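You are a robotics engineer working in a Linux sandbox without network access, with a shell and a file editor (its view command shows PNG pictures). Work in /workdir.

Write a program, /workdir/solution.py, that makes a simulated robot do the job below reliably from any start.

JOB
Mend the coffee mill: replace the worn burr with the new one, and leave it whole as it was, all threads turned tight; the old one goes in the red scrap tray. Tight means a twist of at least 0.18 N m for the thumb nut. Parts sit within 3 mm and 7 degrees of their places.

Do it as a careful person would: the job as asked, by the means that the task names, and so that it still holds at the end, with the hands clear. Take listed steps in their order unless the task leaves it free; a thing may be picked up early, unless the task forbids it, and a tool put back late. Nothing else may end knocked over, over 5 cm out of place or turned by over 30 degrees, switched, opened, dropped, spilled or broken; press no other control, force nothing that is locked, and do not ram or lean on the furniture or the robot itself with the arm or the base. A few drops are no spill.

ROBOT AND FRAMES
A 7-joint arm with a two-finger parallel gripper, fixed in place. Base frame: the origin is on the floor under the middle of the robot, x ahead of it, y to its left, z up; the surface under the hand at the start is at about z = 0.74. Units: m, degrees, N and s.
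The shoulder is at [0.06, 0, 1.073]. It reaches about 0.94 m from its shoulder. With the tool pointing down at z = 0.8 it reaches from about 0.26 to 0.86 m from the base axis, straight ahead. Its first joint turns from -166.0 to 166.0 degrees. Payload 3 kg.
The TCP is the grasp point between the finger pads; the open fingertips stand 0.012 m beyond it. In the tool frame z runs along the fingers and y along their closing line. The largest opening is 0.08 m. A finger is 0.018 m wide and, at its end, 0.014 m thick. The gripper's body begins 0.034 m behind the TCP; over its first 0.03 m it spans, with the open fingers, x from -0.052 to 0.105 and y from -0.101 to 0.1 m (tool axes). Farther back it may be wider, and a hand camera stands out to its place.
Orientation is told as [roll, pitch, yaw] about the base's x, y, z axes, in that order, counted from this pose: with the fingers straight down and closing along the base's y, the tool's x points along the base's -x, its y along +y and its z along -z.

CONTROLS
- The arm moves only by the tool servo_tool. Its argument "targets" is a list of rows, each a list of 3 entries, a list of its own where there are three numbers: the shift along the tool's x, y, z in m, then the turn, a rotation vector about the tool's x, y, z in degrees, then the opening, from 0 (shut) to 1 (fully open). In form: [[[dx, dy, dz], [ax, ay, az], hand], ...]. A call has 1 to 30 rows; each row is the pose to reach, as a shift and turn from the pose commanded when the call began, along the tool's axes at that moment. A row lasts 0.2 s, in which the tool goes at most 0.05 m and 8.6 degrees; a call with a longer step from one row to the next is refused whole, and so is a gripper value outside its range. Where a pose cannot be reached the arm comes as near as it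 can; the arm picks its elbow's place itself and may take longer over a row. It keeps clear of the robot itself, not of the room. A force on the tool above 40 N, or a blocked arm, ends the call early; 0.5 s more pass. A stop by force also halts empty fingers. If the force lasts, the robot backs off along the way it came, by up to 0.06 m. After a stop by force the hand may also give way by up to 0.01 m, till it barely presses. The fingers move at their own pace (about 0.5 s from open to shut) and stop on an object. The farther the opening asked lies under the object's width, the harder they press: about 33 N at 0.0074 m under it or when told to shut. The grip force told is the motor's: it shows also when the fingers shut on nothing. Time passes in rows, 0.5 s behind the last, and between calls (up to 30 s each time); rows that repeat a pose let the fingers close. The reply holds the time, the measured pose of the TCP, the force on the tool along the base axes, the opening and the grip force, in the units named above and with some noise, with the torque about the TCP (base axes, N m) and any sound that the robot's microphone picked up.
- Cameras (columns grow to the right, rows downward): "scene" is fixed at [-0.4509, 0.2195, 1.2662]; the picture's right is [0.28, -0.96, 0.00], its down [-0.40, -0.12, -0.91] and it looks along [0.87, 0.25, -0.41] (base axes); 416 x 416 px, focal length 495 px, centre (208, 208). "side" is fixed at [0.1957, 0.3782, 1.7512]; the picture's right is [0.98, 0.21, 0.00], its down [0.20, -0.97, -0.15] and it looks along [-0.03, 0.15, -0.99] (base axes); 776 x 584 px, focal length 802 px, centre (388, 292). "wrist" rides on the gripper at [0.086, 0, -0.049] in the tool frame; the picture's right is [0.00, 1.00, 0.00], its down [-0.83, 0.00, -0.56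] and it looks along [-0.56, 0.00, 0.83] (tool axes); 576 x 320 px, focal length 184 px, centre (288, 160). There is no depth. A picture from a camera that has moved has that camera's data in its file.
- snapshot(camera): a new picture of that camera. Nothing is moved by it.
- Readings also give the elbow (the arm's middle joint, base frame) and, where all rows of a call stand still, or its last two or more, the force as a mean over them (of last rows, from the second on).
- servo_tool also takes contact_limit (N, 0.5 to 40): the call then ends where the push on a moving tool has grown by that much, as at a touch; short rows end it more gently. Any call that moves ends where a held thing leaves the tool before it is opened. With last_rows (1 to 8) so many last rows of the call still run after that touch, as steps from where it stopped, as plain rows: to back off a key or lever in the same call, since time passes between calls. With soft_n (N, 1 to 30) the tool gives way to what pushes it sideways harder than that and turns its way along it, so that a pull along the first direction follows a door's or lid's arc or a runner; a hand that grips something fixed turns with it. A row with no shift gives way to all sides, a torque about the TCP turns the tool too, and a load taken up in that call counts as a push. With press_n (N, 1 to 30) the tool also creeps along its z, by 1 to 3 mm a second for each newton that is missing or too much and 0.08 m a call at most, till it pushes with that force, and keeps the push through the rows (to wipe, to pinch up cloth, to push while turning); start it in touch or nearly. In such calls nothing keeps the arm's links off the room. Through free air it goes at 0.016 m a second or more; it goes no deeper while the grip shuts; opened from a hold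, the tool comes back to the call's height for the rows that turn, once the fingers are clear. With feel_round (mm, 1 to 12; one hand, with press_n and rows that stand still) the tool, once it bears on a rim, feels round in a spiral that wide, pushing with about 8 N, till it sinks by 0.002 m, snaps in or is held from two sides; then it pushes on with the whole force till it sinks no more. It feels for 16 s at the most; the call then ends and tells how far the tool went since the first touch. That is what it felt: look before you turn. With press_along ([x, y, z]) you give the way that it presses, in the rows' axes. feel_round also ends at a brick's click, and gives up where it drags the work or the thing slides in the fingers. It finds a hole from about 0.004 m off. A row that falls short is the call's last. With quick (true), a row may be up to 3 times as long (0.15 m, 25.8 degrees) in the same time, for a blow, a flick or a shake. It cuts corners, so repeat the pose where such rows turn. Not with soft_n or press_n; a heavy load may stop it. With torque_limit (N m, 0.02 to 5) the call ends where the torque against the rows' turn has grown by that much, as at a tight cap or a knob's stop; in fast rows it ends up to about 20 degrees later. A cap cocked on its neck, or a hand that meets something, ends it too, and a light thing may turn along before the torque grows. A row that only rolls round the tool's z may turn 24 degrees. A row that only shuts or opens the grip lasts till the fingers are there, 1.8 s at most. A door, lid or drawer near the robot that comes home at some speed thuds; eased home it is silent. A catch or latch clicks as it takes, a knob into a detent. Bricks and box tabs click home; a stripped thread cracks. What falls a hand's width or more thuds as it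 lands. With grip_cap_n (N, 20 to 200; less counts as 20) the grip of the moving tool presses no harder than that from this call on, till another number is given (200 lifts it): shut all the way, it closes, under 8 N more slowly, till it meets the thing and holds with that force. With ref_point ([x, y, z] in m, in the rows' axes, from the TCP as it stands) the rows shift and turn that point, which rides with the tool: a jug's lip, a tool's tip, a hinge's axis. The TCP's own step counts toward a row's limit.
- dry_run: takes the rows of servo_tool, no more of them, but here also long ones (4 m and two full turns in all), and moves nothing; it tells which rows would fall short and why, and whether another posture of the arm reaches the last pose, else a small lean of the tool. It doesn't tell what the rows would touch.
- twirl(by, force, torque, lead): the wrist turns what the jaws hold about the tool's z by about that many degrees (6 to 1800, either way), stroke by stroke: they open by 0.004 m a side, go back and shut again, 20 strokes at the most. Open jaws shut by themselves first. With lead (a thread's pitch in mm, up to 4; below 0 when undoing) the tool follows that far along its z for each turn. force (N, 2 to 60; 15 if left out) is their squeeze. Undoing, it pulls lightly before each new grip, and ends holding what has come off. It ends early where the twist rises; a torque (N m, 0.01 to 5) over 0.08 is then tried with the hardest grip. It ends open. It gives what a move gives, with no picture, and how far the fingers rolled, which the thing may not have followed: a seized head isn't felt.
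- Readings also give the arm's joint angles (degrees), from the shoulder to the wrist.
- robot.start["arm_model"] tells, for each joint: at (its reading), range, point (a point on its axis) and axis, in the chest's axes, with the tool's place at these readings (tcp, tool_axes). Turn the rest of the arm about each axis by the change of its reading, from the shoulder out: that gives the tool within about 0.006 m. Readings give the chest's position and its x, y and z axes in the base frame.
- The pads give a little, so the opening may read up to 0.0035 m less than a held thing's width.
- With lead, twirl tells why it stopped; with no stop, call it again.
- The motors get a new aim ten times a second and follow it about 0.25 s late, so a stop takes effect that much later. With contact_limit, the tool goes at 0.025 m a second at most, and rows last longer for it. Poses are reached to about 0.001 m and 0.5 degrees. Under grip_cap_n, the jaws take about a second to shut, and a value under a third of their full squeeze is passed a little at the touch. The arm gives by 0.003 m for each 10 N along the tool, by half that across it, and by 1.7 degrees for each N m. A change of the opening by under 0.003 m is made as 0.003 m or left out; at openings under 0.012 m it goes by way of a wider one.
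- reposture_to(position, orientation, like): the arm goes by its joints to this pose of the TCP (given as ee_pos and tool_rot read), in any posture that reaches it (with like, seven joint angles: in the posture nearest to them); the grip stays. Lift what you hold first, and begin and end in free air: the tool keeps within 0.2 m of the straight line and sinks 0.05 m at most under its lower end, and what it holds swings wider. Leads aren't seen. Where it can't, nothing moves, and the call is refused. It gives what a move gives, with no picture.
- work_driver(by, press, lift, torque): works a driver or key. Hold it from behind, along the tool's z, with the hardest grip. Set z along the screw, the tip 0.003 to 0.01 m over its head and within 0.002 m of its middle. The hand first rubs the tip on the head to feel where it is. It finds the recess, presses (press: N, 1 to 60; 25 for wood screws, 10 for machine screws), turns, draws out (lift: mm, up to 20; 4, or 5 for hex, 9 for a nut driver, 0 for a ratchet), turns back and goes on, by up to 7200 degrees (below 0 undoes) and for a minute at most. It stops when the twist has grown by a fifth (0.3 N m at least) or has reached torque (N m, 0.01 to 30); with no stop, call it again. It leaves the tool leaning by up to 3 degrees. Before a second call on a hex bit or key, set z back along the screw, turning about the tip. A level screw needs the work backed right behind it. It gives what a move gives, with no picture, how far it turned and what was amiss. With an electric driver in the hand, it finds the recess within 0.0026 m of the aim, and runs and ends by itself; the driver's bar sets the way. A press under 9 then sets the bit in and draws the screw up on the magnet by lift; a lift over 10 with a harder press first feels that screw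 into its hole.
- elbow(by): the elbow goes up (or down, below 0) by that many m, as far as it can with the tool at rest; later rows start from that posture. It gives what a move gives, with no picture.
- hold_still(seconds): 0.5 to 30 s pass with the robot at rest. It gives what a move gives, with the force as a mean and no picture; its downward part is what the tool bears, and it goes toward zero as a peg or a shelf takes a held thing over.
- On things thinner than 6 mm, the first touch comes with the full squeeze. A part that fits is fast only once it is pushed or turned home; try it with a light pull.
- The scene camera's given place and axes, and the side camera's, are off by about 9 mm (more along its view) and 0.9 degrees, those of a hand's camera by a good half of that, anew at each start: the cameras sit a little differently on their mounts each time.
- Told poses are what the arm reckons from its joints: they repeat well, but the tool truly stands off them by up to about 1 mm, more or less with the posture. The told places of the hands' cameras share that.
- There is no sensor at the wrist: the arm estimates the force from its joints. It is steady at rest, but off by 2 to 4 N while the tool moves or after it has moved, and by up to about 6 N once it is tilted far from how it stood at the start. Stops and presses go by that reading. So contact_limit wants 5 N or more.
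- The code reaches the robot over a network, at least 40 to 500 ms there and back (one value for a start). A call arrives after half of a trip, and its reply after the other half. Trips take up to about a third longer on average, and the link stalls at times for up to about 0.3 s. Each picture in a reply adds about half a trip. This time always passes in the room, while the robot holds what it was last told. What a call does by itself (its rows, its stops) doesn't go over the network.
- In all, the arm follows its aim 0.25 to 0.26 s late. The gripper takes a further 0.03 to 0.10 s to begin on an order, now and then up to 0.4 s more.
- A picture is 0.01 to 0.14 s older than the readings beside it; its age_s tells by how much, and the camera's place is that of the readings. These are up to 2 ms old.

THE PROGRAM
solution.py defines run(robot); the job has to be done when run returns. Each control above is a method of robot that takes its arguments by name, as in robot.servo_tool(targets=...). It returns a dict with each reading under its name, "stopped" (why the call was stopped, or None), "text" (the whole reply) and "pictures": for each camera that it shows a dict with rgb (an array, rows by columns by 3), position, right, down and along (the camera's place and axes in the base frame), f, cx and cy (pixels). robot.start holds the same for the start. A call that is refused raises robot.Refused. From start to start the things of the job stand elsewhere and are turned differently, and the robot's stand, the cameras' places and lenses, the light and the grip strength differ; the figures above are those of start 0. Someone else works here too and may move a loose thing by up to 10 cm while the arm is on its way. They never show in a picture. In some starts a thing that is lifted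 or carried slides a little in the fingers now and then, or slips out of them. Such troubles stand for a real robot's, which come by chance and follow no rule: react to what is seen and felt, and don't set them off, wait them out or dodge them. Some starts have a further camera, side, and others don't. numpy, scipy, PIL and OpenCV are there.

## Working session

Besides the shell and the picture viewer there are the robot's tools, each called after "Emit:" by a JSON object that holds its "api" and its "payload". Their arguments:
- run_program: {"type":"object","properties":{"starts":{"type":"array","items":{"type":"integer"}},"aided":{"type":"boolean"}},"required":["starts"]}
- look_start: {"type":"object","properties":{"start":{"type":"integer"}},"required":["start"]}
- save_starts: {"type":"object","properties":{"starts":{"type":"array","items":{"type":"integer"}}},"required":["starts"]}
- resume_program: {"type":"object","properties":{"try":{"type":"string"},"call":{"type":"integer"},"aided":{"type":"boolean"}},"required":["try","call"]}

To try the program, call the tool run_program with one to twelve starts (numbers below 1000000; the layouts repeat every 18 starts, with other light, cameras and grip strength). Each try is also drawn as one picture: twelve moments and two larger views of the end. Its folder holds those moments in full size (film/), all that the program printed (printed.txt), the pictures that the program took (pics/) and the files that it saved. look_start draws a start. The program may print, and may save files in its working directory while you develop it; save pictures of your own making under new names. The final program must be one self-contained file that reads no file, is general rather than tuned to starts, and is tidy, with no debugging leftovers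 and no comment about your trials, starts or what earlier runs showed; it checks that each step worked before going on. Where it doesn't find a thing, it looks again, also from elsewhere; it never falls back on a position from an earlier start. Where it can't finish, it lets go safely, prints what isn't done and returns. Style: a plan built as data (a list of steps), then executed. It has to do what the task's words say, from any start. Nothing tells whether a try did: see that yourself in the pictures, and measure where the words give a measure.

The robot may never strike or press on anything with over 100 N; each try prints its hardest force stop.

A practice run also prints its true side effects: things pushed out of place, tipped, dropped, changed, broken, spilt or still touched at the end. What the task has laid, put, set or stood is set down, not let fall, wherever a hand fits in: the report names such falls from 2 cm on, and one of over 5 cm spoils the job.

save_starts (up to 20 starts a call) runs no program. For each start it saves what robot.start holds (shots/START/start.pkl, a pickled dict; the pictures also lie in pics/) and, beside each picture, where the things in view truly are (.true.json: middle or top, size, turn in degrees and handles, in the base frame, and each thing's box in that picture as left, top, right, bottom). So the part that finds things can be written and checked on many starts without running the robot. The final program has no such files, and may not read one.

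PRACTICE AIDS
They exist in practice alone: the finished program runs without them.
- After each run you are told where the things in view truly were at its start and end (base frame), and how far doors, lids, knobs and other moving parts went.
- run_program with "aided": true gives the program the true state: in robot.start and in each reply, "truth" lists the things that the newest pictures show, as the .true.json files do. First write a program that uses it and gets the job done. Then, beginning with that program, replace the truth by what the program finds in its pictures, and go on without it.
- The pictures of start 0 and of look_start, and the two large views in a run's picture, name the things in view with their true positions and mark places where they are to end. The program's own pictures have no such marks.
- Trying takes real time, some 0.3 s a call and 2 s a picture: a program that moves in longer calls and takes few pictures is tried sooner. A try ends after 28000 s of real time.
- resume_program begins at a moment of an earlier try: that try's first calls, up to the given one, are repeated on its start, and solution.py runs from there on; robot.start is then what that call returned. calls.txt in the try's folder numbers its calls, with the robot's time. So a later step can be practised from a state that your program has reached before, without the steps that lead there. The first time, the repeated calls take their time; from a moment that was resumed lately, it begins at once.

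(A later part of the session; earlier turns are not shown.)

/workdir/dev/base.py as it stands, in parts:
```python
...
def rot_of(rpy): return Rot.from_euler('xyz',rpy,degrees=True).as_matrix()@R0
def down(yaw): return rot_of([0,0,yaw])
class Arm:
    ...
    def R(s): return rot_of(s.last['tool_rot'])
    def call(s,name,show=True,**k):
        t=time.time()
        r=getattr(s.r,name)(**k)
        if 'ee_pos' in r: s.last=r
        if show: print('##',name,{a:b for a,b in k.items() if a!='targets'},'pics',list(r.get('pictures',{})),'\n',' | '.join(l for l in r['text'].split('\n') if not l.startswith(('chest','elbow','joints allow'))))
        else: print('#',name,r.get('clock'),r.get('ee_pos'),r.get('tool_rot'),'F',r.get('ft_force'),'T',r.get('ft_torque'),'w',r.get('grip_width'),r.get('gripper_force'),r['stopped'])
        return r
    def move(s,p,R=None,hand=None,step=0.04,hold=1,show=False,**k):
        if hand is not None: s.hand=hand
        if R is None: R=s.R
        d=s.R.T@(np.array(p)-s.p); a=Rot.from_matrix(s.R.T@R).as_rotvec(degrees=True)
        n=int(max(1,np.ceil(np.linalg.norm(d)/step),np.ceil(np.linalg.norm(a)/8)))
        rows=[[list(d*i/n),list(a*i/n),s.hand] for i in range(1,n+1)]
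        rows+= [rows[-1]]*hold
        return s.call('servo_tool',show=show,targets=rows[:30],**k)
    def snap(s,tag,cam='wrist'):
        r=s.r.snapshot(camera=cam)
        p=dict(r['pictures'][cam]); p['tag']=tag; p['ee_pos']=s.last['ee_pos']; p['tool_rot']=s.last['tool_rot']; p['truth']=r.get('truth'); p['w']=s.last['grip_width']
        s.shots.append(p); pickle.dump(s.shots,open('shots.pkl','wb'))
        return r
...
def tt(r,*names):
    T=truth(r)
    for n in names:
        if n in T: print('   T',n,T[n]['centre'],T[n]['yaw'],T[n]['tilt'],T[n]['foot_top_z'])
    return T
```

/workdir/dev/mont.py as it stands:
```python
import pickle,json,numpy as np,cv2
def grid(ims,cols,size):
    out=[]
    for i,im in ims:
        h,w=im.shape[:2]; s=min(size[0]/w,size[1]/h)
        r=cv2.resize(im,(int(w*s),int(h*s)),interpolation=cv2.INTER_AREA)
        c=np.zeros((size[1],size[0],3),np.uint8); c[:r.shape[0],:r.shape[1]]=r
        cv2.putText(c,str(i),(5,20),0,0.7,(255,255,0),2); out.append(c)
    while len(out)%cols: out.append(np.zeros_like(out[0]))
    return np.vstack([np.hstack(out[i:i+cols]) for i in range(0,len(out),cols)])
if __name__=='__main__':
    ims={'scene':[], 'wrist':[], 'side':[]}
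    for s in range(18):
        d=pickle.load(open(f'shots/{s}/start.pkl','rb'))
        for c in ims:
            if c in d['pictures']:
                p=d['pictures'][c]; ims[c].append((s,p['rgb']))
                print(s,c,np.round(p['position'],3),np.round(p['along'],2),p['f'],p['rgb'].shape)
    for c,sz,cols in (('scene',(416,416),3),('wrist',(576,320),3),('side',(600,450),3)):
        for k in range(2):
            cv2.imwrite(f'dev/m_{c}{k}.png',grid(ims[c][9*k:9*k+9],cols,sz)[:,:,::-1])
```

Emit:
{"api": "resume_program", "payload": {"try": "runs/006_start7", "call": 101, "aided": true}}

```text
start 7: the program ran to its end; ended at 588 s after 24 calls; force stops 0; side effects: none; picture: runs/007_start7/film.png
truly, at the start (base frame, m): new burr middle [0.201, 0.712, 0.762], turned 84.0 degrees; mill crank middle [0.15, 0.562, 0.882], turned -30.0 degrees; thumb nut middle [0.12, 0.58, 0.89], turned -90.0 degrees; worn burr middle [0.12, 0.58, 0.844], turned -90.0 degrees; scrap top [0.063, 0.442, 0.744], turned -36.0 degrees; red scrap tray middle [0.063, 0.442, 0.75], turned -36.0 degrees
truly, at the end (base frame, m): new burr middle [0.12, 0.58, 0.844], turned 83.0 degrees; mill crank middle [0.149, 0.562, 0.882], turned -32.0 degrees; thumb nut middle [0.12, 0.58, 0.89], turned 171.0 degrees; worn burr middle [0.063, 0.442, 0.766], turned -90.0 degrees; scrap top [0.063, 0.442, 0.744], turned -36.0 degrees; red scrap tray middle [0.063, 0.442, 0.75], turned -36.0 degrees; fermenting jar leaflet middle [0.406, 0.6, 0.873], turned 90.0 degrees; tower ring middle [0.045, 0.975, 0.75], turned -90.0 degrees
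1198, 0.5802, 0.9038] | tool_rot: [-0.2, -0.1, 119.7] | ft_force: [0.0, -1.2, 0.3] | mean force: [0.03, -1.17, 0.34] | ft_torque: [0.15, 0.05, 0.1] | grip_width: 0.0387 | gripper_force: 0.1 | joint angles: [55.8, 21.5, 29.0, 119.7, -15.4, 42.2, -25.2] | fingers rolled: 720.0 | strokes: 6
   T thumb nut [0.12, 0.58, 0.895] -165.0 0 [0.888, 0.903]
   T mill crank [0.151, 0.562, 0.881] -30.0 4 [0.861, 0.9]
## twirl {'by': 720, 'force': 20, 'lead': 1.25, 'torque': 0.25} pics [] 
 clock: 418.4 | ee_pos: [0.1199, 0.5802, 0.9017] | tool_rot: [-0.8, -0.1, 119.4] | ft_force: [0.8, -1.8, -0.9] | mean force: [0.85, -1.82, -0.94] | ft_torque: [0.04, 0.06, 0.03] | grip_width: 0.0387 | gripper_force: 0.1 | joint angles: [49.4, 23.2, 35.7, 119.7, -20.9, 42.4, -21.0] | fingers rolled: 720.0 | strokes: 6
   T thumb nut [0.12, 0.58, 0.893] -165.0 0 [0.885, 0.9]
   T mill crank [0.151, 0.562, 0.881] -30.0 4 [0.861, 0.9]
## twirl {'by': 720, 'force': 20, 'lead': 1.25, 'torque': 0.25} pics [] 
 clock: 467.6 | ee_pos: [0.12, 0.5801, 0.8975] | tool_rot: [-1.3, 0.1, 118.9] | ft_force: [-0.4, -0.5, 0.3] | mean force: [-0.42, -0.53, 0.29] | ft_torque: [0.04, -0.01, 0.04] | grip_width: 0.0387 | gripper_force: 0.1 | joint angles: [48.4, 24.0, 36.7, 119.7, -22.9, 42.3, -19.0] | fingers rolled: 720.0 | strokes: 6
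   T thumb nut [0.12, 0.58, 0.89] -166.0 0 [0.883, 0.898]
   T mill crank [0.15, 0.563, 0.882] -30.0 0 [0.867, 0.898]
## twirl {'by': 720, 'force': 20, 'lead': 1.25, 'torque': 0.25} pics [] 
 clock: 534.0 | ee_pos: [0.12, 0.5805, 0.8973] | tool_rot: [-0.6, -0.1, 128.3] | ft_force: [0.0, -0.4, 0.4] | mean force: [-0.15, -0.15, 0.38] | ft_torque: [0.1, -0.01, -0.01] | grip_width: 0.0387 | gripper_force: 0.0 | joint angles: [46.1, 24.9, 39.1, 119.5, -23.5, 42.6, -28.2] | fingers rolled: 309.0 | strokes: 9
   T thumb nut [0.12, 0.58, 0.89] 174.0 0 [0.883, 0.898]
   T mill crank [0.15, 0.562, 0.882] -31.0 0 [0.867, 0.898]
## twirl {'by': 720, 'force': 20, 'lead': 1.25, 'torque': 0.25} pics [] 
 clock: 587.7 | ee_pos: [0.1197, 0.5793, 0.8978] | tool_rot: [0.0, 0.1, -117.8] | ft_force: [1.6, -0.8, 1.6] | mean force: [1.58, -0.89, 1.6] | ft_torque: [0.19, -0.01, 0.08] | grip_width: 0.039 | gripper_force: 0.0 | joint angles: [28.6, 35.3, 58.5, 117.9, -40.5, 49.5, -131.6] | fingers rolled: 486.0 | strokes: 7 | stopped: the twist at the wrist rose to the torque asked for
   T thumb nut [0.12, 0.58, 0.89] 171.0 0 [0.883, 0.898]
   T mill crank [0.149, 0.562, 0.882] -32.0 0 [0.867, 0.898]
```

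```bash
cd /workdir; tail -n 22 runs/007_start7/printed.txt | cut -c1-520
```

```text
 clock: 320.2 | ee_pos: [0.1198, 0.5808, 0.9059] | tool_rot: [-0.1, 0.0, 120.4] | ft_force: [-0.4, -1.2, 0.7] | ft_torque: [0.03, 0.1, 0.14] | grip_width: 0.0244 | gripper_force: 40.2 | joint angles: [80.0, 18.7, 4.2, 119.8, -2.1, 41.4, -34.8] | stopped in row 6: the force on the tool changed by as much as was asked; the commanded pose now lies on the row's line, as far along as the tool got
   T thumb nut [0.12, 0.58, 0.898] -165.0 0 [0.89, 0.905]
## twirl {'by': 720, 'force': 20, 'lead': 1.25, 'torque': 0.25} pics [] 
 clock: 369.0 | ee_pos: [0.1198, 0.5802, 0.9038] | tool_rot: [-0.2, -0.1, 119.7] | ft_force: [0.0, -1.2, 0.3] | mean force: [0.03, -1.17, 0.34] | ft_torque: [0.15, 0.05, 0.1] | grip_width: 0.0387 | gripper_force: 0.1 | joint angles: [55.8, 21.5, 29.0, 119.7, -15.4, 42.2, -25.2] | fingers rolled: 720.0 | strokes: 6
   T thumb nut [0.12, 0.58, 0.895] -165.0 0 [0.888, 0.903]
   T mill crank [0.151, 0.562, 0.881] -30.0 4 [0.861, 0.9]
## twirl {'by': 720, 'force': 20, 'lead': 1.25, 'torque': 0.25} pics [] 
 clock: 418.4 | ee_pos: [0.1199, 0.5802, 0.9017] | tool_rot: [-0.8, -0.1, 119.4] | ft_force: [0.8, -1.8, -0.9] | mean force: [0.85, -1.82, -0.94] | ft_torque: [0.04, 0.06, 0.03] | grip_width: 0.0387 | gripper_force: 0.1 | joint angles: [49.4, 23.2, 35.7, 119.7, -20.9, 42.4, -21.0] | fingers rolled: 720.0 | strokes: 6
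   T thumb nut [0.12, 0.58, 0.893] -165.0 0 [0.885, 0.9]
   T mill crank [0.151, 0.562, 0.881] -30.0 4 [0.861, 0.9]
## twirl {'by': 720, 'force': 20, 'lead': 1.25, 'torque': 0.25} pics [] 
 clock: 467.6 | ee_pos: [0.12, 0.5801, 0.8975] | tool_rot: [-1.3, 0.1, 118.9] | ft_force: [-0.4, -0.5, 0.3] | mean force: [-0.42, -0.53, 0.29] | ft_torque: [0.04, -0.01, 0.04] | grip_width: 0.0387 | gripper_force: 0.1 | joint angles: [48.4, 24.0, 36.7, 119.7, -22.9, 42.3, -19.0] | fingers rolled: 720.0 | strokes: 6
   T thumb nut [0.12, 0.58, 0.89] -166.0 0 [0.883, 0.898]
   T mill crank [0.15, 0.563, 0.882] -30.0 0 [0.867, 0.898]
## twirl {'by': 720, 'force': 20, 'lead': 1.25, 'torque': 0.25} pics [] 
 clock: 534.0 | ee_pos: [0.12, 0.5805, 0.8973] | tool_rot: [-0.6, -0.1, 128.3] | ft_force: [0.0, -0.4, 0.4] | mean force: [-0.15, -0.15, 0.38] | ft_torque: [0.1, -0.01, -0.01] | grip_width: 0.0387 | gripper_force: 0.0 | joint angles: [46.1, 24.9, 39.1, 119.5, -23.5, 42.6, -28.2] | fingers rolled: 309.0 | strokes: 9
   T thumb nut [0.12, 0.58, 0.89] 174.0 0 [0.883, 0.898]
   T mill crank [0.15, 0.562, 0.882] -31.0 0 [0.867, 0.898]
## twirl {'by': 720, 'force': 20, 'lead': 1.25, 'torque': 0.25} pics [] 
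 clock: 587.7 | ee_pos: [0.1197, 0.5793, 0.8978] | tool_rot: [0.0, 0.1, -117.8] | ft_force: [1.6, -0.8, 1.6] | mean force: [1.58, -0.89, 1.6] | ft_torque: [0.19, -0.01, 0.08] | grip_width: 0.039 | gripper_force: 0.0 | joint angles: [28.6, 35.3, 58.5, 117.9, -40.5, 49.5, -131.6] | fingers rolled: 486.0 | strokes: 7 | stopped: the twist at the wrist rose to the torque asked for
   T thumb nut [0.12, 0.58, 0.89] 171.0 0 [0.883, 0.898]
   T mill crank [0.149, 0.562, 0.882] -32.0 0 [0.867, 0.898]
```

```bash
cd /workdir; grep -n twirl runs/007_start7/calls.txt; cat dev/base.py > solution.py; cat >> solution.py <<'E'
def run(robot):
    a=Arm(robot)
    if 'ee_pos' not in robot.start: a.last=robot.hold_still(seconds=0.5)
    c=np.array([0.12,0.58,0.897]); 
    Y=150
    a.move(c,down(Y),hand=0.5)
    a.move(c,down(Y+3),hand=0.5)
    for k in range(3):
        a.call('servo_tool',show=False,targets=[[[0,0,0],[0,0,2],0.5]]*3)
    a.call('servo_tool',show=False,targets=[[[0,0,0],[0,0,0],0]]*5)
    for k in range(22):
        r=a.call('servo_tool',show=False,targets=[[[0,0,0],[0,0,4],0]]*3)
        if k%2==1: tt(a.snap('x'),'thumb nut')
    for k in range(3):
        r=a.call('hold_still',show=False,seconds=0.5)
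    a.call('servo_tool',show=False,targets=[[[0,0,0],[0,0,0],0.5]]*5)
    for k in range(3):
        a.call('servo_tool',show=False,targets=[[[0,0,0],[0,0,4],0.5]]*3)
    tt(a.snap('x'),'thumb nut','mill crank','new burr')
E
```

```text
14:14 79.4 s twirl
15:15 138.2 s twirl
17:17 195.9 s twirl
116:116 369.0 s twirl
118:118 418.4 s twirl
120:120 467.6 s twirl
122:122 534.0 s twirl
124:124 587.7 s twirl
```

Emit:
{"api": "resume_program", "payload": {"try": "runs/007_start7", "call": 120, "aided": true}}

```text
start 7: the program ran to its end; ended at 511 s after 47 calls; force stops 0; side effects: none; picture: runs/008_start7/film.png
truly, at the start (base frame, m): new burr middle [0.201, 0.712, 0.762], turned 84.0 degrees; mill crank middle [0.15, 0.562, 0.882], turned -30.0 degrees; thumb nut middle [0.12, 0.58, 0.89], turned -90.0 degrees; worn burr middle [0.12, 0.58, 0.844], turned -90.0 degrees; scrap top [0.063, 0.442, 0.744], turned -36.0 degrees; red scrap tray middle [0.063, 0.442, 0.75], turned -36.0 degrees
truly, at the end (base frame, m): new burr middle [0.12, 0.58, 0.844], turned 83.0 degrees; mill crank middle [0.15, 0.562, 0.882], turned -31.0 degrees; thumb nut middle [0.12, 0.58, 0.89], turned 164.0 degrees; worn burr middle [0.063, 0.442, 0.766], turned -90.0 degrees; scrap top [0.063, 0.442, 0.744], turned -36.0 degrees; red scrap tray middle [0.063, 0.442, 0.75], turned -36.0 degrees; fermenting jar leaflet middle [0.406, 0.6, 0.873], turned 90.0 degrees; tower ring middle [0.045, 0.975, 0.75], turned -90.0 degrees; tower ring middle [0.22, 0.975, 0.75], turned -90.0 degrees
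# servo_tool 490.8 [0.1199, 0.5803, 0.8964] [0.0, 0.2, 94.8] F [-1.0, -1.0, 1.0] T [0.05, -0.06, -0.12] w 0.0248 39.7 None
# servo_tool 492.0 [0.1199, 0.5804, 0.8964] [0.0, 0.2, 91.3] F [1.0, 0.1, 0.5] T [0.0, 0.01, 0.11] w 0.0247 40.1 None
   T thumb nut [0.12, 0.58, 0.89] 165.0 0 [0.883, 0.898]
# servo_tool 493.2 [0.12, 0.5805, 0.8964] [0.0, 0.2, 87.8] F [-0.2, 0.2, 1.3] T [-0.11, 0.09, 0.43] w 0.0247 40.2 None
# servo_tool 494.4 [0.12, 0.5803, 0.8965] [0.0, 0.2, 83.5] F [-0.7, -0.6, 0.6] T [0.14, 0.08, 0.4] w 0.025 40.3 None
   T thumb nut [0.12, 0.58, 0.89] 164.0 0 [0.883, 0.898]
# servo_tool 495.6 [0.12, 0.5803, 0.8965] [0.0, 0.2, 79.5] F [-0.3, -1.3, 0.2] T [0.17, -0.06, 0.34] w 0.0251 39.6 None
# servo_tool 496.8 [0.12, 0.5803, 0.8965] [0.0, 0.2, 75.2] F [0.1, -0.2, -0.8] T [0.07, 0.1, 0.31] w 0.0252 40.4 None
   T thumb nut [0.12, 0.58, 0.89] 164.0 0 [0.883, 0.898]
# servo_tool 498.1 [0.12, 0.5803, 0.8965] [0.0, 0.1, 71.4] F [-0.2, -1.5, -0.7] T [0.17, -0.04, 0.11] w 0.0252 39.9 None
# servo_tool 499.2 [0.12, 0.5803, 0.8964] [0.0, 0.1, 67.2] F [0.9, -0.3, 1.1] T [0.1, 0.16, 0.11] w 0.025 40.2 None
   T thumb nut [0.12, 0.58, 0.89] 164.0 0 [0.883, 0.898]
# servo_tool 500.4 [0.1203, 0.5804, 0.8965] [0.0, 0.1, 63.1] F [-0.6, -0.1, 0.0] T [-0.01, -0.21, 0.12] w 0.0248 40.4 None
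# servo_tool 501.6 [0.1203, 0.5805, 0.8965] [-0.1, 0.2, 59.4] F [4.6, -3.4, 0.1] T [0.27, 0.28, 0.13] w 0.0247 39.7 None
   T thumb nut [0.12, 0.58, 0.89] 164.0 0 [0.883, 0.898]
# hold_still 502.8 [0.1203, 0.5805, 0.8965] [-0.1, 0.2, 59.4] F [4.6, -3.7, 0.2] T [0.23, 0.18, 0.12] w 0.0247 40.3 None
# hold_still 503.8 [0.1203, 0.5805, 0.8965] [-0.2, 0.2, 59.3] F [5.1, -3.8, 0.9] T [0.09, 0.25, 0.0] w 0.0247 40.1 None
# hold_still 504.9 [0.1203, 0.5805, 0.8965] [-0.2, 0.2, 59.3] F [5.0, -4.1, 1.0] T [0.07, 0.1, 0.09] w 0.0247 40.6 None
# servo_tool 507.0 [0.1203, 0.5805, 0.8965] [-0.2, 0.2, 59.3] F [1.0, -1.9, 0.8] T [0.19, 0.06, 0.03] w 0.0396 0.1 None
# servo_tool 508.2 [0.1196, 0.5805, 0.8968] [-0.2, 0.2, 55.2] F [-1.5, -3.6, 0.7] T [0.36, -0.24, -0.08] w 0.0396 0.1 None
# servo_tool 509.3 [0.1199, 0.5804, 0.8966] [-0.2, 0.2, 51.1] F [1.0, -1.2, -0.9] T [0.09, 0.1, 0.05] w 0.0396 0.1 None
# servo_tool 510.5 [0.1197, 0.5805, 0.8966] [-0.2, 0.2, 46.9] F [-0.4, -1.1, -0.9] T [0.1, -0.08, 0.03] w 0.0396 0.0 None
   T thumb nut [0.12, 0.58, 0.89] 164.0 0 [0.883, 0.898]
   T mill crank [0.15, 0.562, 0.882] -31.0 0 [0.867, 0.898]
   T new burr [0.12, 0.58, 0.844] 83.0 0 [0.822, 0.867]
```

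```bash
cd /workdir; cat runs/008_start7/printed.txt | sed -E 's/# (servo_tool|hold_still) //' | cut -c1-200
```

```text
469.1 [0.1205, 0.5799, 0.8975] [-0.2, -0.3, 150.2] F [-0.3, -2.5, 0.1] T [0.26, -0.08, -0.08] w 0.0387 0.0 None
470.1 [0.1195, 0.5803, 0.8966] [0.1, 0.2, 153.3] F [1.4, -1.5, 0.2] T [0.21, 0.14, -0.02] w 0.0387 0.1 None
471.2 [0.1195, 0.5804, 0.8968] [0.1, 0.2, 151.0] F [0.2, -0.9, 1.1] T [0.14, 0.07, 0.03] w 0.0387 0.1 None
472.4 [0.1196, 0.5804, 0.8968] [0.1, 0.2, 149.2] F [0.9, -1.2, 2.5] T [0.13, 0.07, 0.04] w 0.0387 0.0 None
473.5 [0.1197, 0.5803, 0.8967] [0.1, 0.2, 147.3] F [0.5, 0.0, 0.3] T [0.0, -0.03, 0.01] w 0.0387 0.0 None
475.3 [0.1197, 0.5803, 0.8966] [0.1, 0.1, 147.0] F [-0.7, -0.6, 0.3] T [-0.02, -0.13, 0.08] w 0.0247 40.2 None
476.4 [0.1197, 0.5803, 0.8966] [0.1, 0.1, 143.4] F [1.0, 0.2, -0.7] T [-0.05, 0.08, 0.07] w 0.0247 39.6 None
477.6 [0.1197, 0.5803, 0.8966] [0.1, 0.1, 139.1] F [0.9, -0.5, 0.3] T [0.08, 0.03, 0.1] w 0.0247 40.1 None
   T thumb nut [0.12, 0.58, 0.89] -174.0 0 [0.883, 0.898]
478.9 [0.1197, 0.5803, 0.8966] [0.1, 0.1, 135.4] F [0.4, -0.7, 0.4] T [0.14, 0.09, 0.18] w 0.0247 40.2 None
480.0 [0.1198, 0.5804, 0.8966] [0.1, 0.1, 131.5] F [-0.7, -1.8, 2.5] T [0.14, -0.23, 0.15] w 0.0247 40.1 None
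   T thumb nut [0.12, 0.58, 0.89] 179.0 0 [0.883, 0.898]
481.3 [0.1198, 0.5804, 0.8966] [0.1, 0.0, 127.5] F [0.5, -1.5, 0.3] T [0.08, -0.05, 0.23] w 0.0247 39.9 None
482.4 [0.1198, 0.5804, 0.8966] [0.0, 0.2, 123.6] F [-1.0, -1.9, 2.0] T [0.11, -0.18, 0.3] w 0.0247 40.1 None
   T thumb nut [0.12, 0.58, 0.89] 171.0 0 [0.883, 0.898]
483.6 [0.1198, 0.5804, 0.8965] [0.0, 0.2, 119.6] F [-0.7, 2.0, -1.5] T [-0.16, -0.27, 0.28] w 0.0247 39.7 None
484.8 [0.1198, 0.5805, 0.8965] [0.0, 0.2, 115.6] F [0.2, -2.1, -0.9] T [0.29, -0.13, 0.39] w 0.0248 40.5 None
   T thumb nut [0.12, 0.58, 0.89] 166.0 0 [0.883, 0.898]
486.1 [0.1197, 0.5807, 0.8965] [0.0, 0.2, 111.5] F [1.1, -1.0, 0.8] T [0.22, -0.01, 0.32] w 0.0251 40.0 None
487.2 [0.1199, 0.5803, 0.8965] [0.0, 0.1, 107.6] F [0.2, -0.3, 0.0] T [0.05, 0.05, 0.37] w 0.0252 40.0 None
   T thumb nut [0.12, 0.58, 0.89] 165.0 0 [0.883, 0.898]
488.4 [0.1199, 0.5804, 0.8965] [0.0, 0.2, 103.5] F [0.8, -0.6, 0.1] T [0.15, 0.01, 0.47] w 0.0252 40.3 None
489.6 [0.1199, 0.5804, 0.8965] [0.0, 0.1, 99.2] F [-0.6, -0.6, 1.7] T [0.1, -0.09, 0.11] w 0.0251 40.1 None
   T thumb nut [0.12, 0.58, 0.89] 165.0 0 [0.883, 0.898]
490.8 [0.1199, 0.5803, 0.8964] [0.0, 0.2, 94.8] F [-1.0, -1.0, 1.0] T [0.05, -0.06, -0.12] w 0.0248 39.7 None
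492.0 [0.1199, 0.5804, 0.8964] [0.0, 0.2, 91.3] F [1.0, 0.1, 0.5] T [0.0, 0.01, 0.11] w 0.0247 40.1 None
   T thumb nut [0.12, 0.58, 0.89] 165.0 0 [0.883, 0.898]
493.2 [0.12, 0.5805, 0.8964] [0.0, 0.2, 87.8] F [-0.2, 0.2, 1.3] T [-0.11, 0.09, 0.43] w 0.0247 40.2 None
494.4 [0.12, 0.5803, 0.8965] [0.0, 0.2, 83.5] F [-0.7, -0.6, 0.6] T [0.14, 0.08, 0.4] w 0.025 40.3 None
   T thumb nut [0.12, 0.58, 0.89] 164.0 0 [0.883, 0.898]
495.6 [0.12, 0.5803, 0.8965] [0.0, 0.2, 79.5] F [-0.3, -1.3, 0.2] T [0.17, -0.06, 0.34] w 0.0251 39.6 None
496.8 [0.12, 0.5803, 0.8965] [0.0, 0.2, 75.2] F [0.1, -0.2, -0.8] T [0.07, 0.1, 0.31] w 0.0252 40.4 None
   T thumb nut [0.12, 0.58, 0.89] 164.0 0 [0.883, 0.898]
498.1 [0.12, 0.5803, 0.8965] [0.0, 0.1, 71.4] F [-0.2, -1.5, -0.7] T [0.17, -0.04, 0.11] w 0.0252 39.9 None
499.2 [0.12, 0.5803, 0.8964] [0.0, 0.1, 67.2] F [0.9, -0.3, 1.1] T [0.1, 0.16, 0.11] w 0.025 40.2 None
   T thumb nut [0.12, 0.58, 0.89] 164.0 0 [0.883, 0.898]
500.4 [0.1203, 0.5804, 0.8965] [0.0, 0.1, 63.1] F [-0.6, -0.1, 0.0] T [-0.01, -0.21, 0.12] w 0.0248 40.4 None
501.6 [0.1203, 0.5805, 0.8965] [-0.1, 0.2, 59.4] F [4.6, -3.4, 0.1] T [0.27, 0.28, 0.13] w 0.0247 39.7 None
   T thumb nut [0.12, 0.58, 0.89] 164.0 0 [0.883, 0.898]
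502.8 [0.1203, 0.5805, 0.8965] [-0.1, 0.2, 59.4] F [4.6, -3.7, 0.2] T [0.23, 0.18, 0.12] w 0.0247 40.3 None
503.8 [0.1203, 0.5805, 0.8965] [-0.2, 0.2, 59.3] F [5.1, -3.8, 0.9] T [0.09, 0.25, 0.0] w 0.0247 40.1 None
504.9 [0.1203, 0.5805, 0.8965] [-0.2, 0.2, 59.3] F [5.0, -4.1, 1.0] T [0.07, 0.1, 0.09] w 0.0247 40.6 None
507.0 [0.1203, 0.5805, 0.8965] [-0.2, 0.2, 59.3] F [1.0, -1.9, 0.8] T [0.19, 0.06, 0.03] w 0.0396 0.1 None
508.2 [0.1196, 0.5805, 0.8968] [-0.2, 0.2, 55.2] F [-1.5, -3.6, 0.7] T [0.36, -0.24, -0.08] w 0.0396 0.1 None
509.3 [0.1199, 0.5804, 0.8966] [-0.2, 0.2, 51.1] F [1.0, -1.2, -0.9] T [0.09, 0.1, 0.05] w 0.0396 0.1 None
510.5 [0.1197, 0.5805, 0.8966] [-0.2, 0.2, 46.9] F [-0.4, -1.1, -0.9] T [0.1, -0.08, 0.03] w 0.0396 0.0 None
   T thumb nut [0.12, 0.58, 0.89] 164.0 0 [0.883, 0.898]
   T mill crank [0.15, 0.562, 0.882] -31.0 0 [0.867, 0.898]
   T new burr [0.12, 0.58, 0.844] 83.0 0 [0.822, 0.867]
```

```bash
cd /workdir; cat > dev/ortho.py <<'E'
import pickle,json,numpy as np,cv2,sys
sys.path.insert(0,'dev')
from mont import grid
def proj(p,X):
    d=np.array(X)-p['position']; z=d@p['along']
    return np.stack([p['cx']+p['f']*(d@p['right'])/z,p['cy']+p['f']*(d@p['down'])/z],-1)
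def things(s):
    T={}
    for c in ('scene','wrist','side'):
        try:
            for t in json.load(open(f'shots/{s}/pics/000_{c}.true.json'))['things']: T[t['name']]=t
        except FileNotFoundError: pass
    return T
if __name__=='__main__':
    ims=[]
    for s in range(18):
        d=pickle.load(open(f'shots/{s}/start.pkl','rb')); T=things(s)
        c=np.array(T['worn burr']['centre'][:2]); y=np.radians(T['worn burr']['yaw']+90)
        A=np.array([[np.cos(y),-np.sin(y)],[np.sin(y),np.cos(y)]])
        loc=lambda v:np.round((np.array(v[:2])-c)@A,3)
        print(s,'base',loc([0.06,0]),'burr',loc(T['new burr']['centre']),'tray',loc(T['scrap']['top']),'leaf',loc(T['fermenting jar leaflet']['centre']) if 'fermenting jar leaflet' in T else None, 'reach',[round(float(np.hypot(v[0]-.06,v[1])),3) for v in (c,T['new burr']['centre'],T['scrap']['top'])])
        g=np.stack(np.meshgrid(np.arange(-.35,.45,.0025),np.arange(.45,-.35,-.0025)),-1)
        X=np.concatenate([g@A.T+c,np.full(g.shape[:2]+(1,),.74)],-1)
        p=d['pictures']['side']; u=proj(p,X).astype(np.float32)
        im=cv2.remap(p['rgb'],u[...,0],u[...,1],cv2.INTER_LINEAR)
        for k in range(-3,5):
            for j in range(-3,5): cv2.circle(im,(int((k*.1+.35)/.0025),int((.45-j*.1)/.0025)),1,(0,255,0),-1)
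        ims.append((s,im))
    cv2.imwrite('dev/z.png',grid(ims,6,(320,320))[:,:,::-1])
E
python3 dev/ortho.py
```

```text
0 base [ 0.322 -0.537] burr [0.098 0.115] tray [-0.024 -0.156] leaf [0.286 0.021] reach [0.627, 0.69, 0.516]
1 base [-0.728 -0.073] burr [-0.057  0.19 ] tray [-0.067 -0.149] leaf None reach [0.731, 0.72, 0.665]
2 base [-0.578 -0.122] burr [ 0.103 -0.124] tray [-0.068 -0.156] leaf None reach [0.591, 0.68, 0.511]
3 base [-0.728  0.012] burr [ 0.105 -0.122] tray [-0.115 -0.11 ] leaf None reach [0.728, 0.844, 0.624]
4 base [-0.578 -0.122] burr [-0.127  0.109] tray [-0.092 -0.102] leaf None reach [0.591, 0.506, 0.486]
5 base [-0.728 -0.138] burr [0.092 0.129] tray [-0.1   -0.126] leaf None reach [0.741, 0.862, 0.627]
6 base [-0.628 -0.173] burr [-0.105  0.117] tray [-0.085 -0.112] leaf None reach [0.651, 0.597, 0.546]
7 base [-0.06 -0.58] burr [0.081 0.132] tray [-0.057 -0.138] leaf None reach [0.583, 0.726, 0.442]
8 base [-0.578 -0.073] burr [-0.118 -0.05 ] tray [-0.057 -0.165] leaf None reach [0.582, 0.46, 0.529]
9 base [-0.628 -0.072] burr [0.063 0.141] tray [ 0.019 -0.179] leaf None reach [0.632, 0.723, 0.656]
10 base [ 0.43 -0.57] burr [ 0.121 -0.019] tray [-0.085 -0.15 ] leaf [0.286 0.02 ] reach [0.714, 0.632, 0.665]
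11 base [-0.177 -0.637] burr [ 0.07  -0.118] tray [-0.107 -0.098] leaf None reach [0.661, 0.575, 0.543]
12 base [-0.61 -0.03] burr [ 0.088 -0.118] tray [-0.014 -0.164] leaf None reach [0.611, 0.704, 0.611]
13 base [-0.677 -0.173] burr [-0.136  0.1  ] tray [ 0.042 -0.146] leaf None reach [0.699, 0.606, 0.72]
14 base [-0.678 -0.122] burr [-0.137  0.079] tray [ 0.021 -0.163] leaf None reach [0.689, 0.577, 0.7]
15 base [-0.677 -0.173] burr [ 0.138 -0.114] tray [-0.095 -0.142] leaf None reach [0.699, 0.817, 0.583]
16 base [-0.728 -0.172] burr [-0.107 -0.008] tray [ 0.049 -0.111] leaf None reach [0.748, 0.641, 0.779]
17 base [-0.677 -0.173] burr [-0.135  0.043] tray [0.014 0.201] leaf None reach [0.699, 0.584, 0.786]
```

View /workdir/dev/z.png

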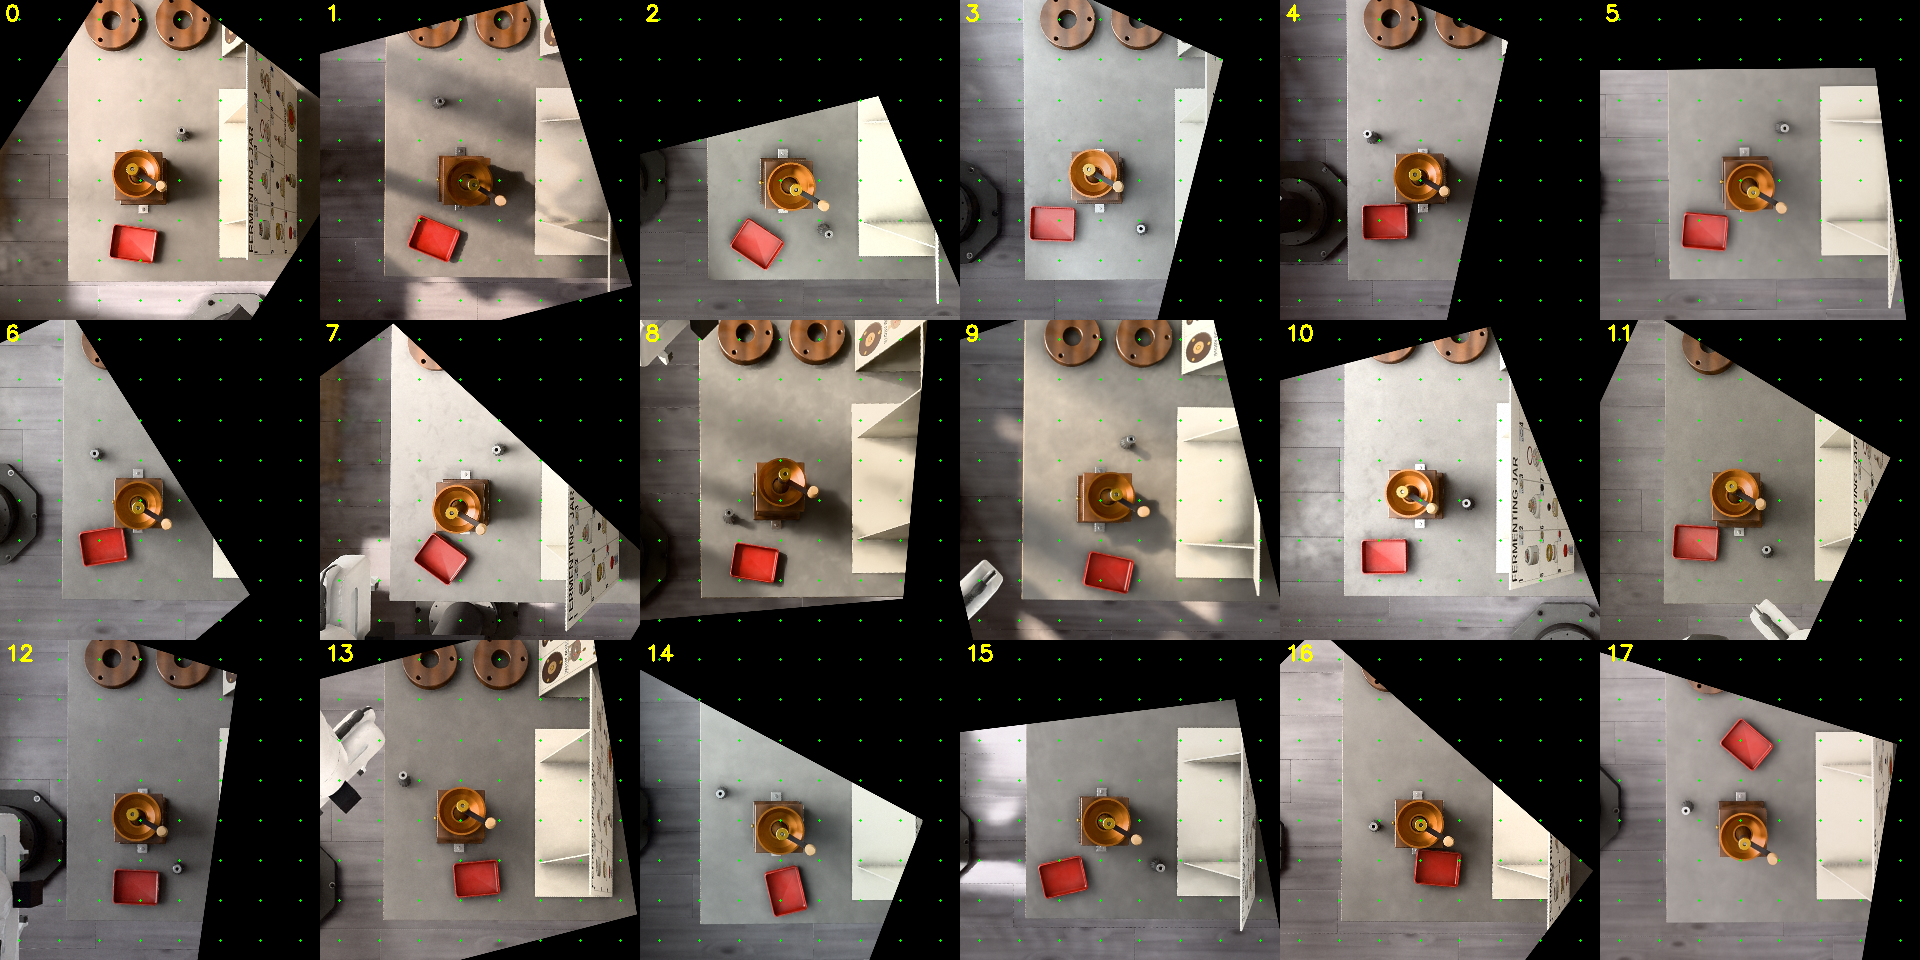

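```bash
cd /workdir; cat > dev/armvis.py <<'E'
import pickle,json,numpy as np,cv2,sys
sys.path.insert(0,'dev')
from mont import grid
from ortho import proj
from base import rot_of
def box(p,im,O,R,lo,hi,col,k):
    C=np.array([[x,y,z] for x in (lo[0],hi[0]) for y in (lo[1],hi[1]) for z in (lo[2],hi[2])])
    u=(proj(p,C@R.T+O)+.5)*k
    for i in range(8):
        for b in (1,2,4):
            if not i&b: cv2.line(im,tuple(u[i].astype(int)),tuple(u[i|b].astype(int)),col,1)
ims=[]
sh=pickle.load(open('runs/002_start7/shots.pkl','rb'))
items=[]
for s,c in ((12,'side'),(13,'side'),(4,'side'),(8,'scene'),(7,'scene')):
    d=pickle.load(open(f'shots/{s}/start.pkl','rb')); items.append((s,d['pictures'][c],d['ee_pos'],d['tool_rot']))
items.append(('r',sh[7],sh[7]['ee_pos'],sh[7]['tool_rot']))
for s,p,O,rpy in items:
    k=3; im=cv2.resize(p['rgb'],None,fx=k,fy=k,interpolation=cv2.INTER_CUBIC); R=rot_of(rpy); O=np.array(O)
    box(p,im,O,R,(-.032,-.104,-.125),(.032,.104,-.036),(255,0,0),k)
    box(p,im,O,R,(.066,-.018,-.08),(.108,.018,-.034),(0,255,0),k)
    box(p,im,O,R,(-.01,-.06,-.036),(.01,.06,.012),(0,0,255),k)
    u=proj(p,O+R@[0,0,-.07])*k; w=int(0.17*p['f']*k/np.linalg.norm(O-p['position']))
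    ims.append((s,cv2.getRectSubPix(im,(2*w,2*w),tuple(map(float,u)))))
cv2.imwrite('dev/z.png',grid(ims,3,(600,600))[:,:,::-1])
E
python3 dev/armvis.py
```

```text
(no output)
```

View /workdir/dev/z.png

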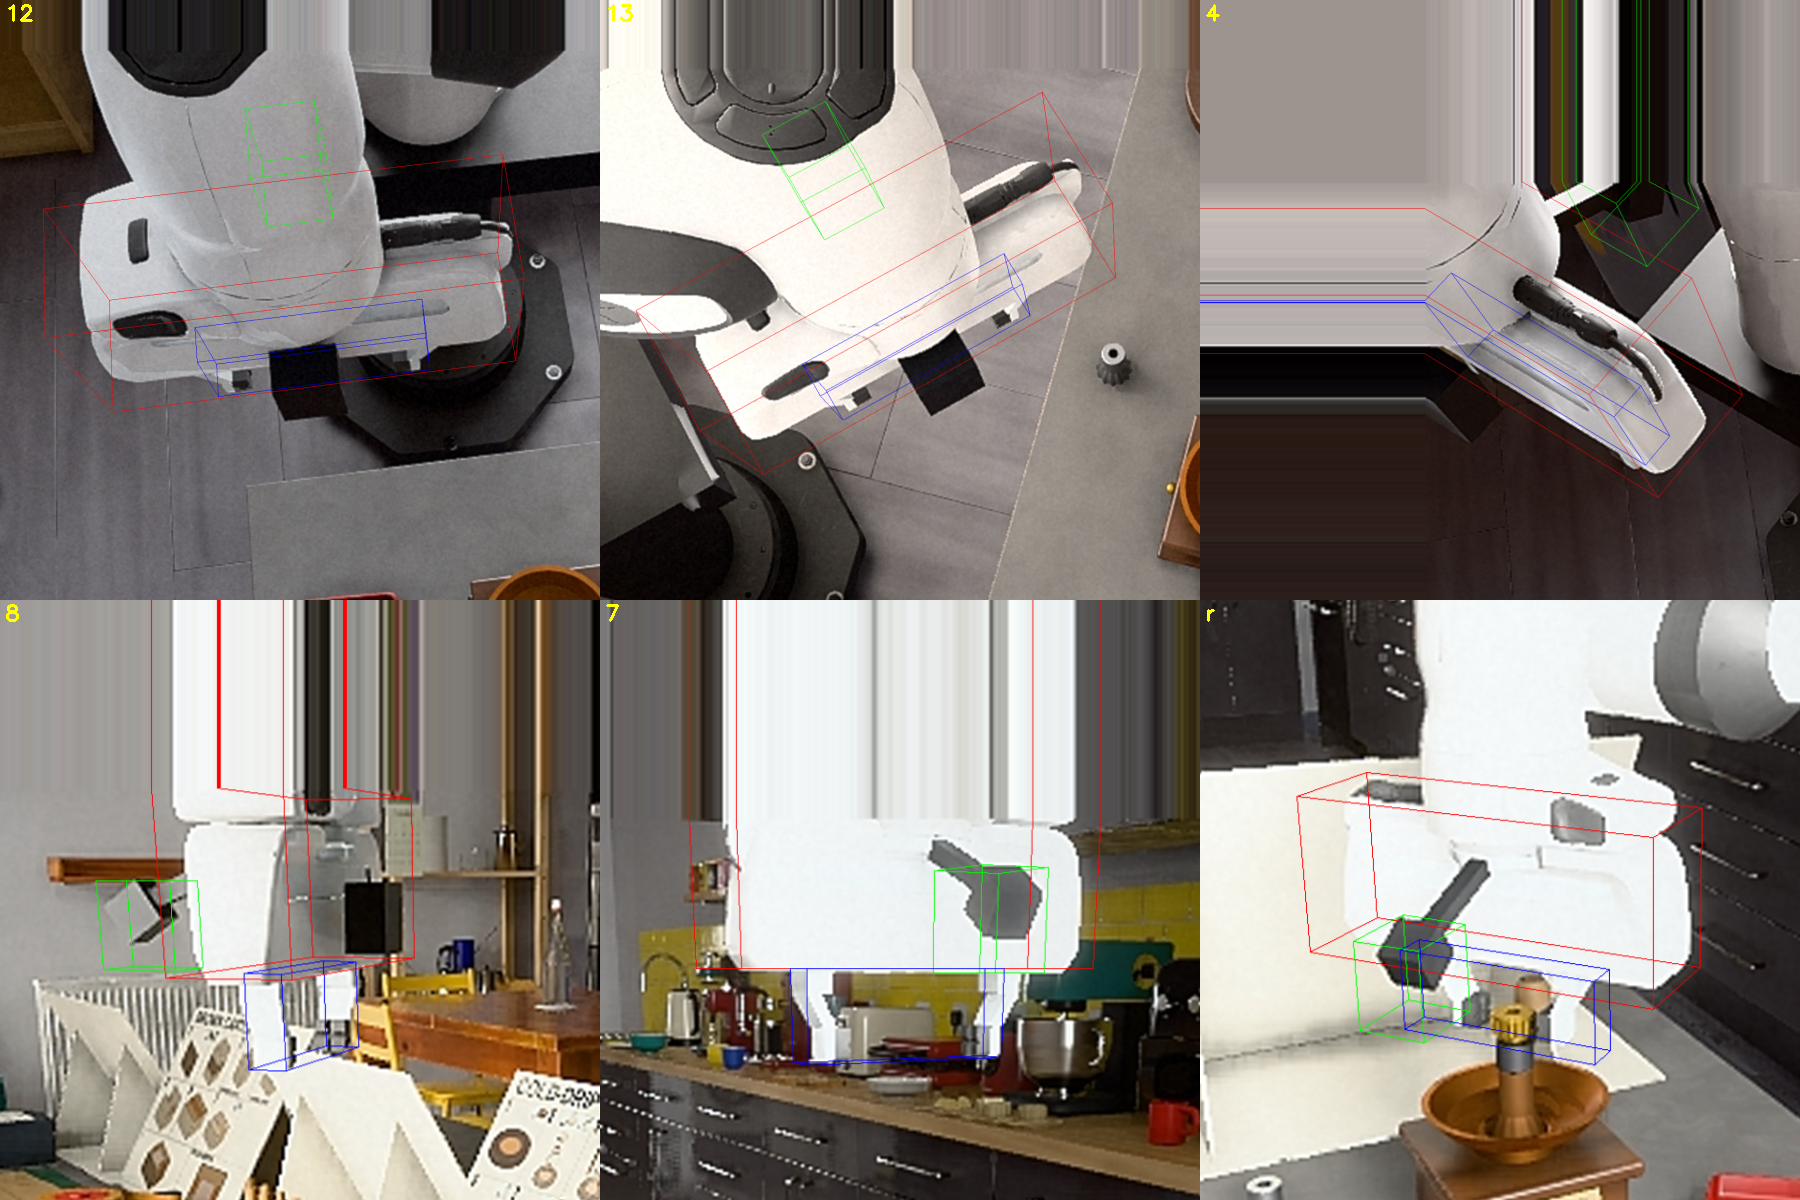

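```bash
cd /workdir; cat > dev/tri.py <<'E'
import pickle,sys,numpy as np,cv2
sys.path.insert(0,'dev')
from ortho import proj
# zoomed crops with a pixel grid, to read off landmarks by hand
def crop(p,u0,v0,w,h,k):
    im=cv2.resize(p['rgb'][v0:v0+h,u0:u0+w],None,fx=k,fy=k,interpolation=cv2.INTER_CUBIC)
    for u in range((u0+9)//10*10,u0+w,10):
        cv2.line(im,((u-u0)*k,0),((u-u0)*k,6),(0,255,0),1)
        if u%20==0: cv2.putText(im,str(u),((u-u0)*k-12,18),0,.4,(0,160,0),1)
    for v in range((v0+9)//10*10,v0+h,10):
        cv2.line(im,(0,(v-v0)*k),(6,(v-v0)*k),(0,255,0),1)
        if v%20==0: cv2.putText(im,str(v),(8,(v-v0)*k+4),0,.4,(0,160,0),1)
    return im
if __name__=='__main__':
    a=pickle.load(open('runs/002_start7/shots.pkl','rb')); b=pickle.load(open('runs/004_start7/shots.pkl','rb')); c=pickle.load(open('runs/005_start7/shots.pkl','rb'))
    r1=np.hstack([crop(b[1],250,190,100,130,5),crop(b[7],250,190,100,130,5),crop(b[12],250,150,100,130,5)])
    r2=np.hstack([crop(c[2],250,150,100,130,5),crop(c[4],250,150,100,130,5),crop(b[8],250,150,100,130,5)])
    cv2.imwrite('dev/z.png',np.vstack([r1,r2])[:,:,::-1])
E
python3 dev/tri.py
```

```text
(no output)
```

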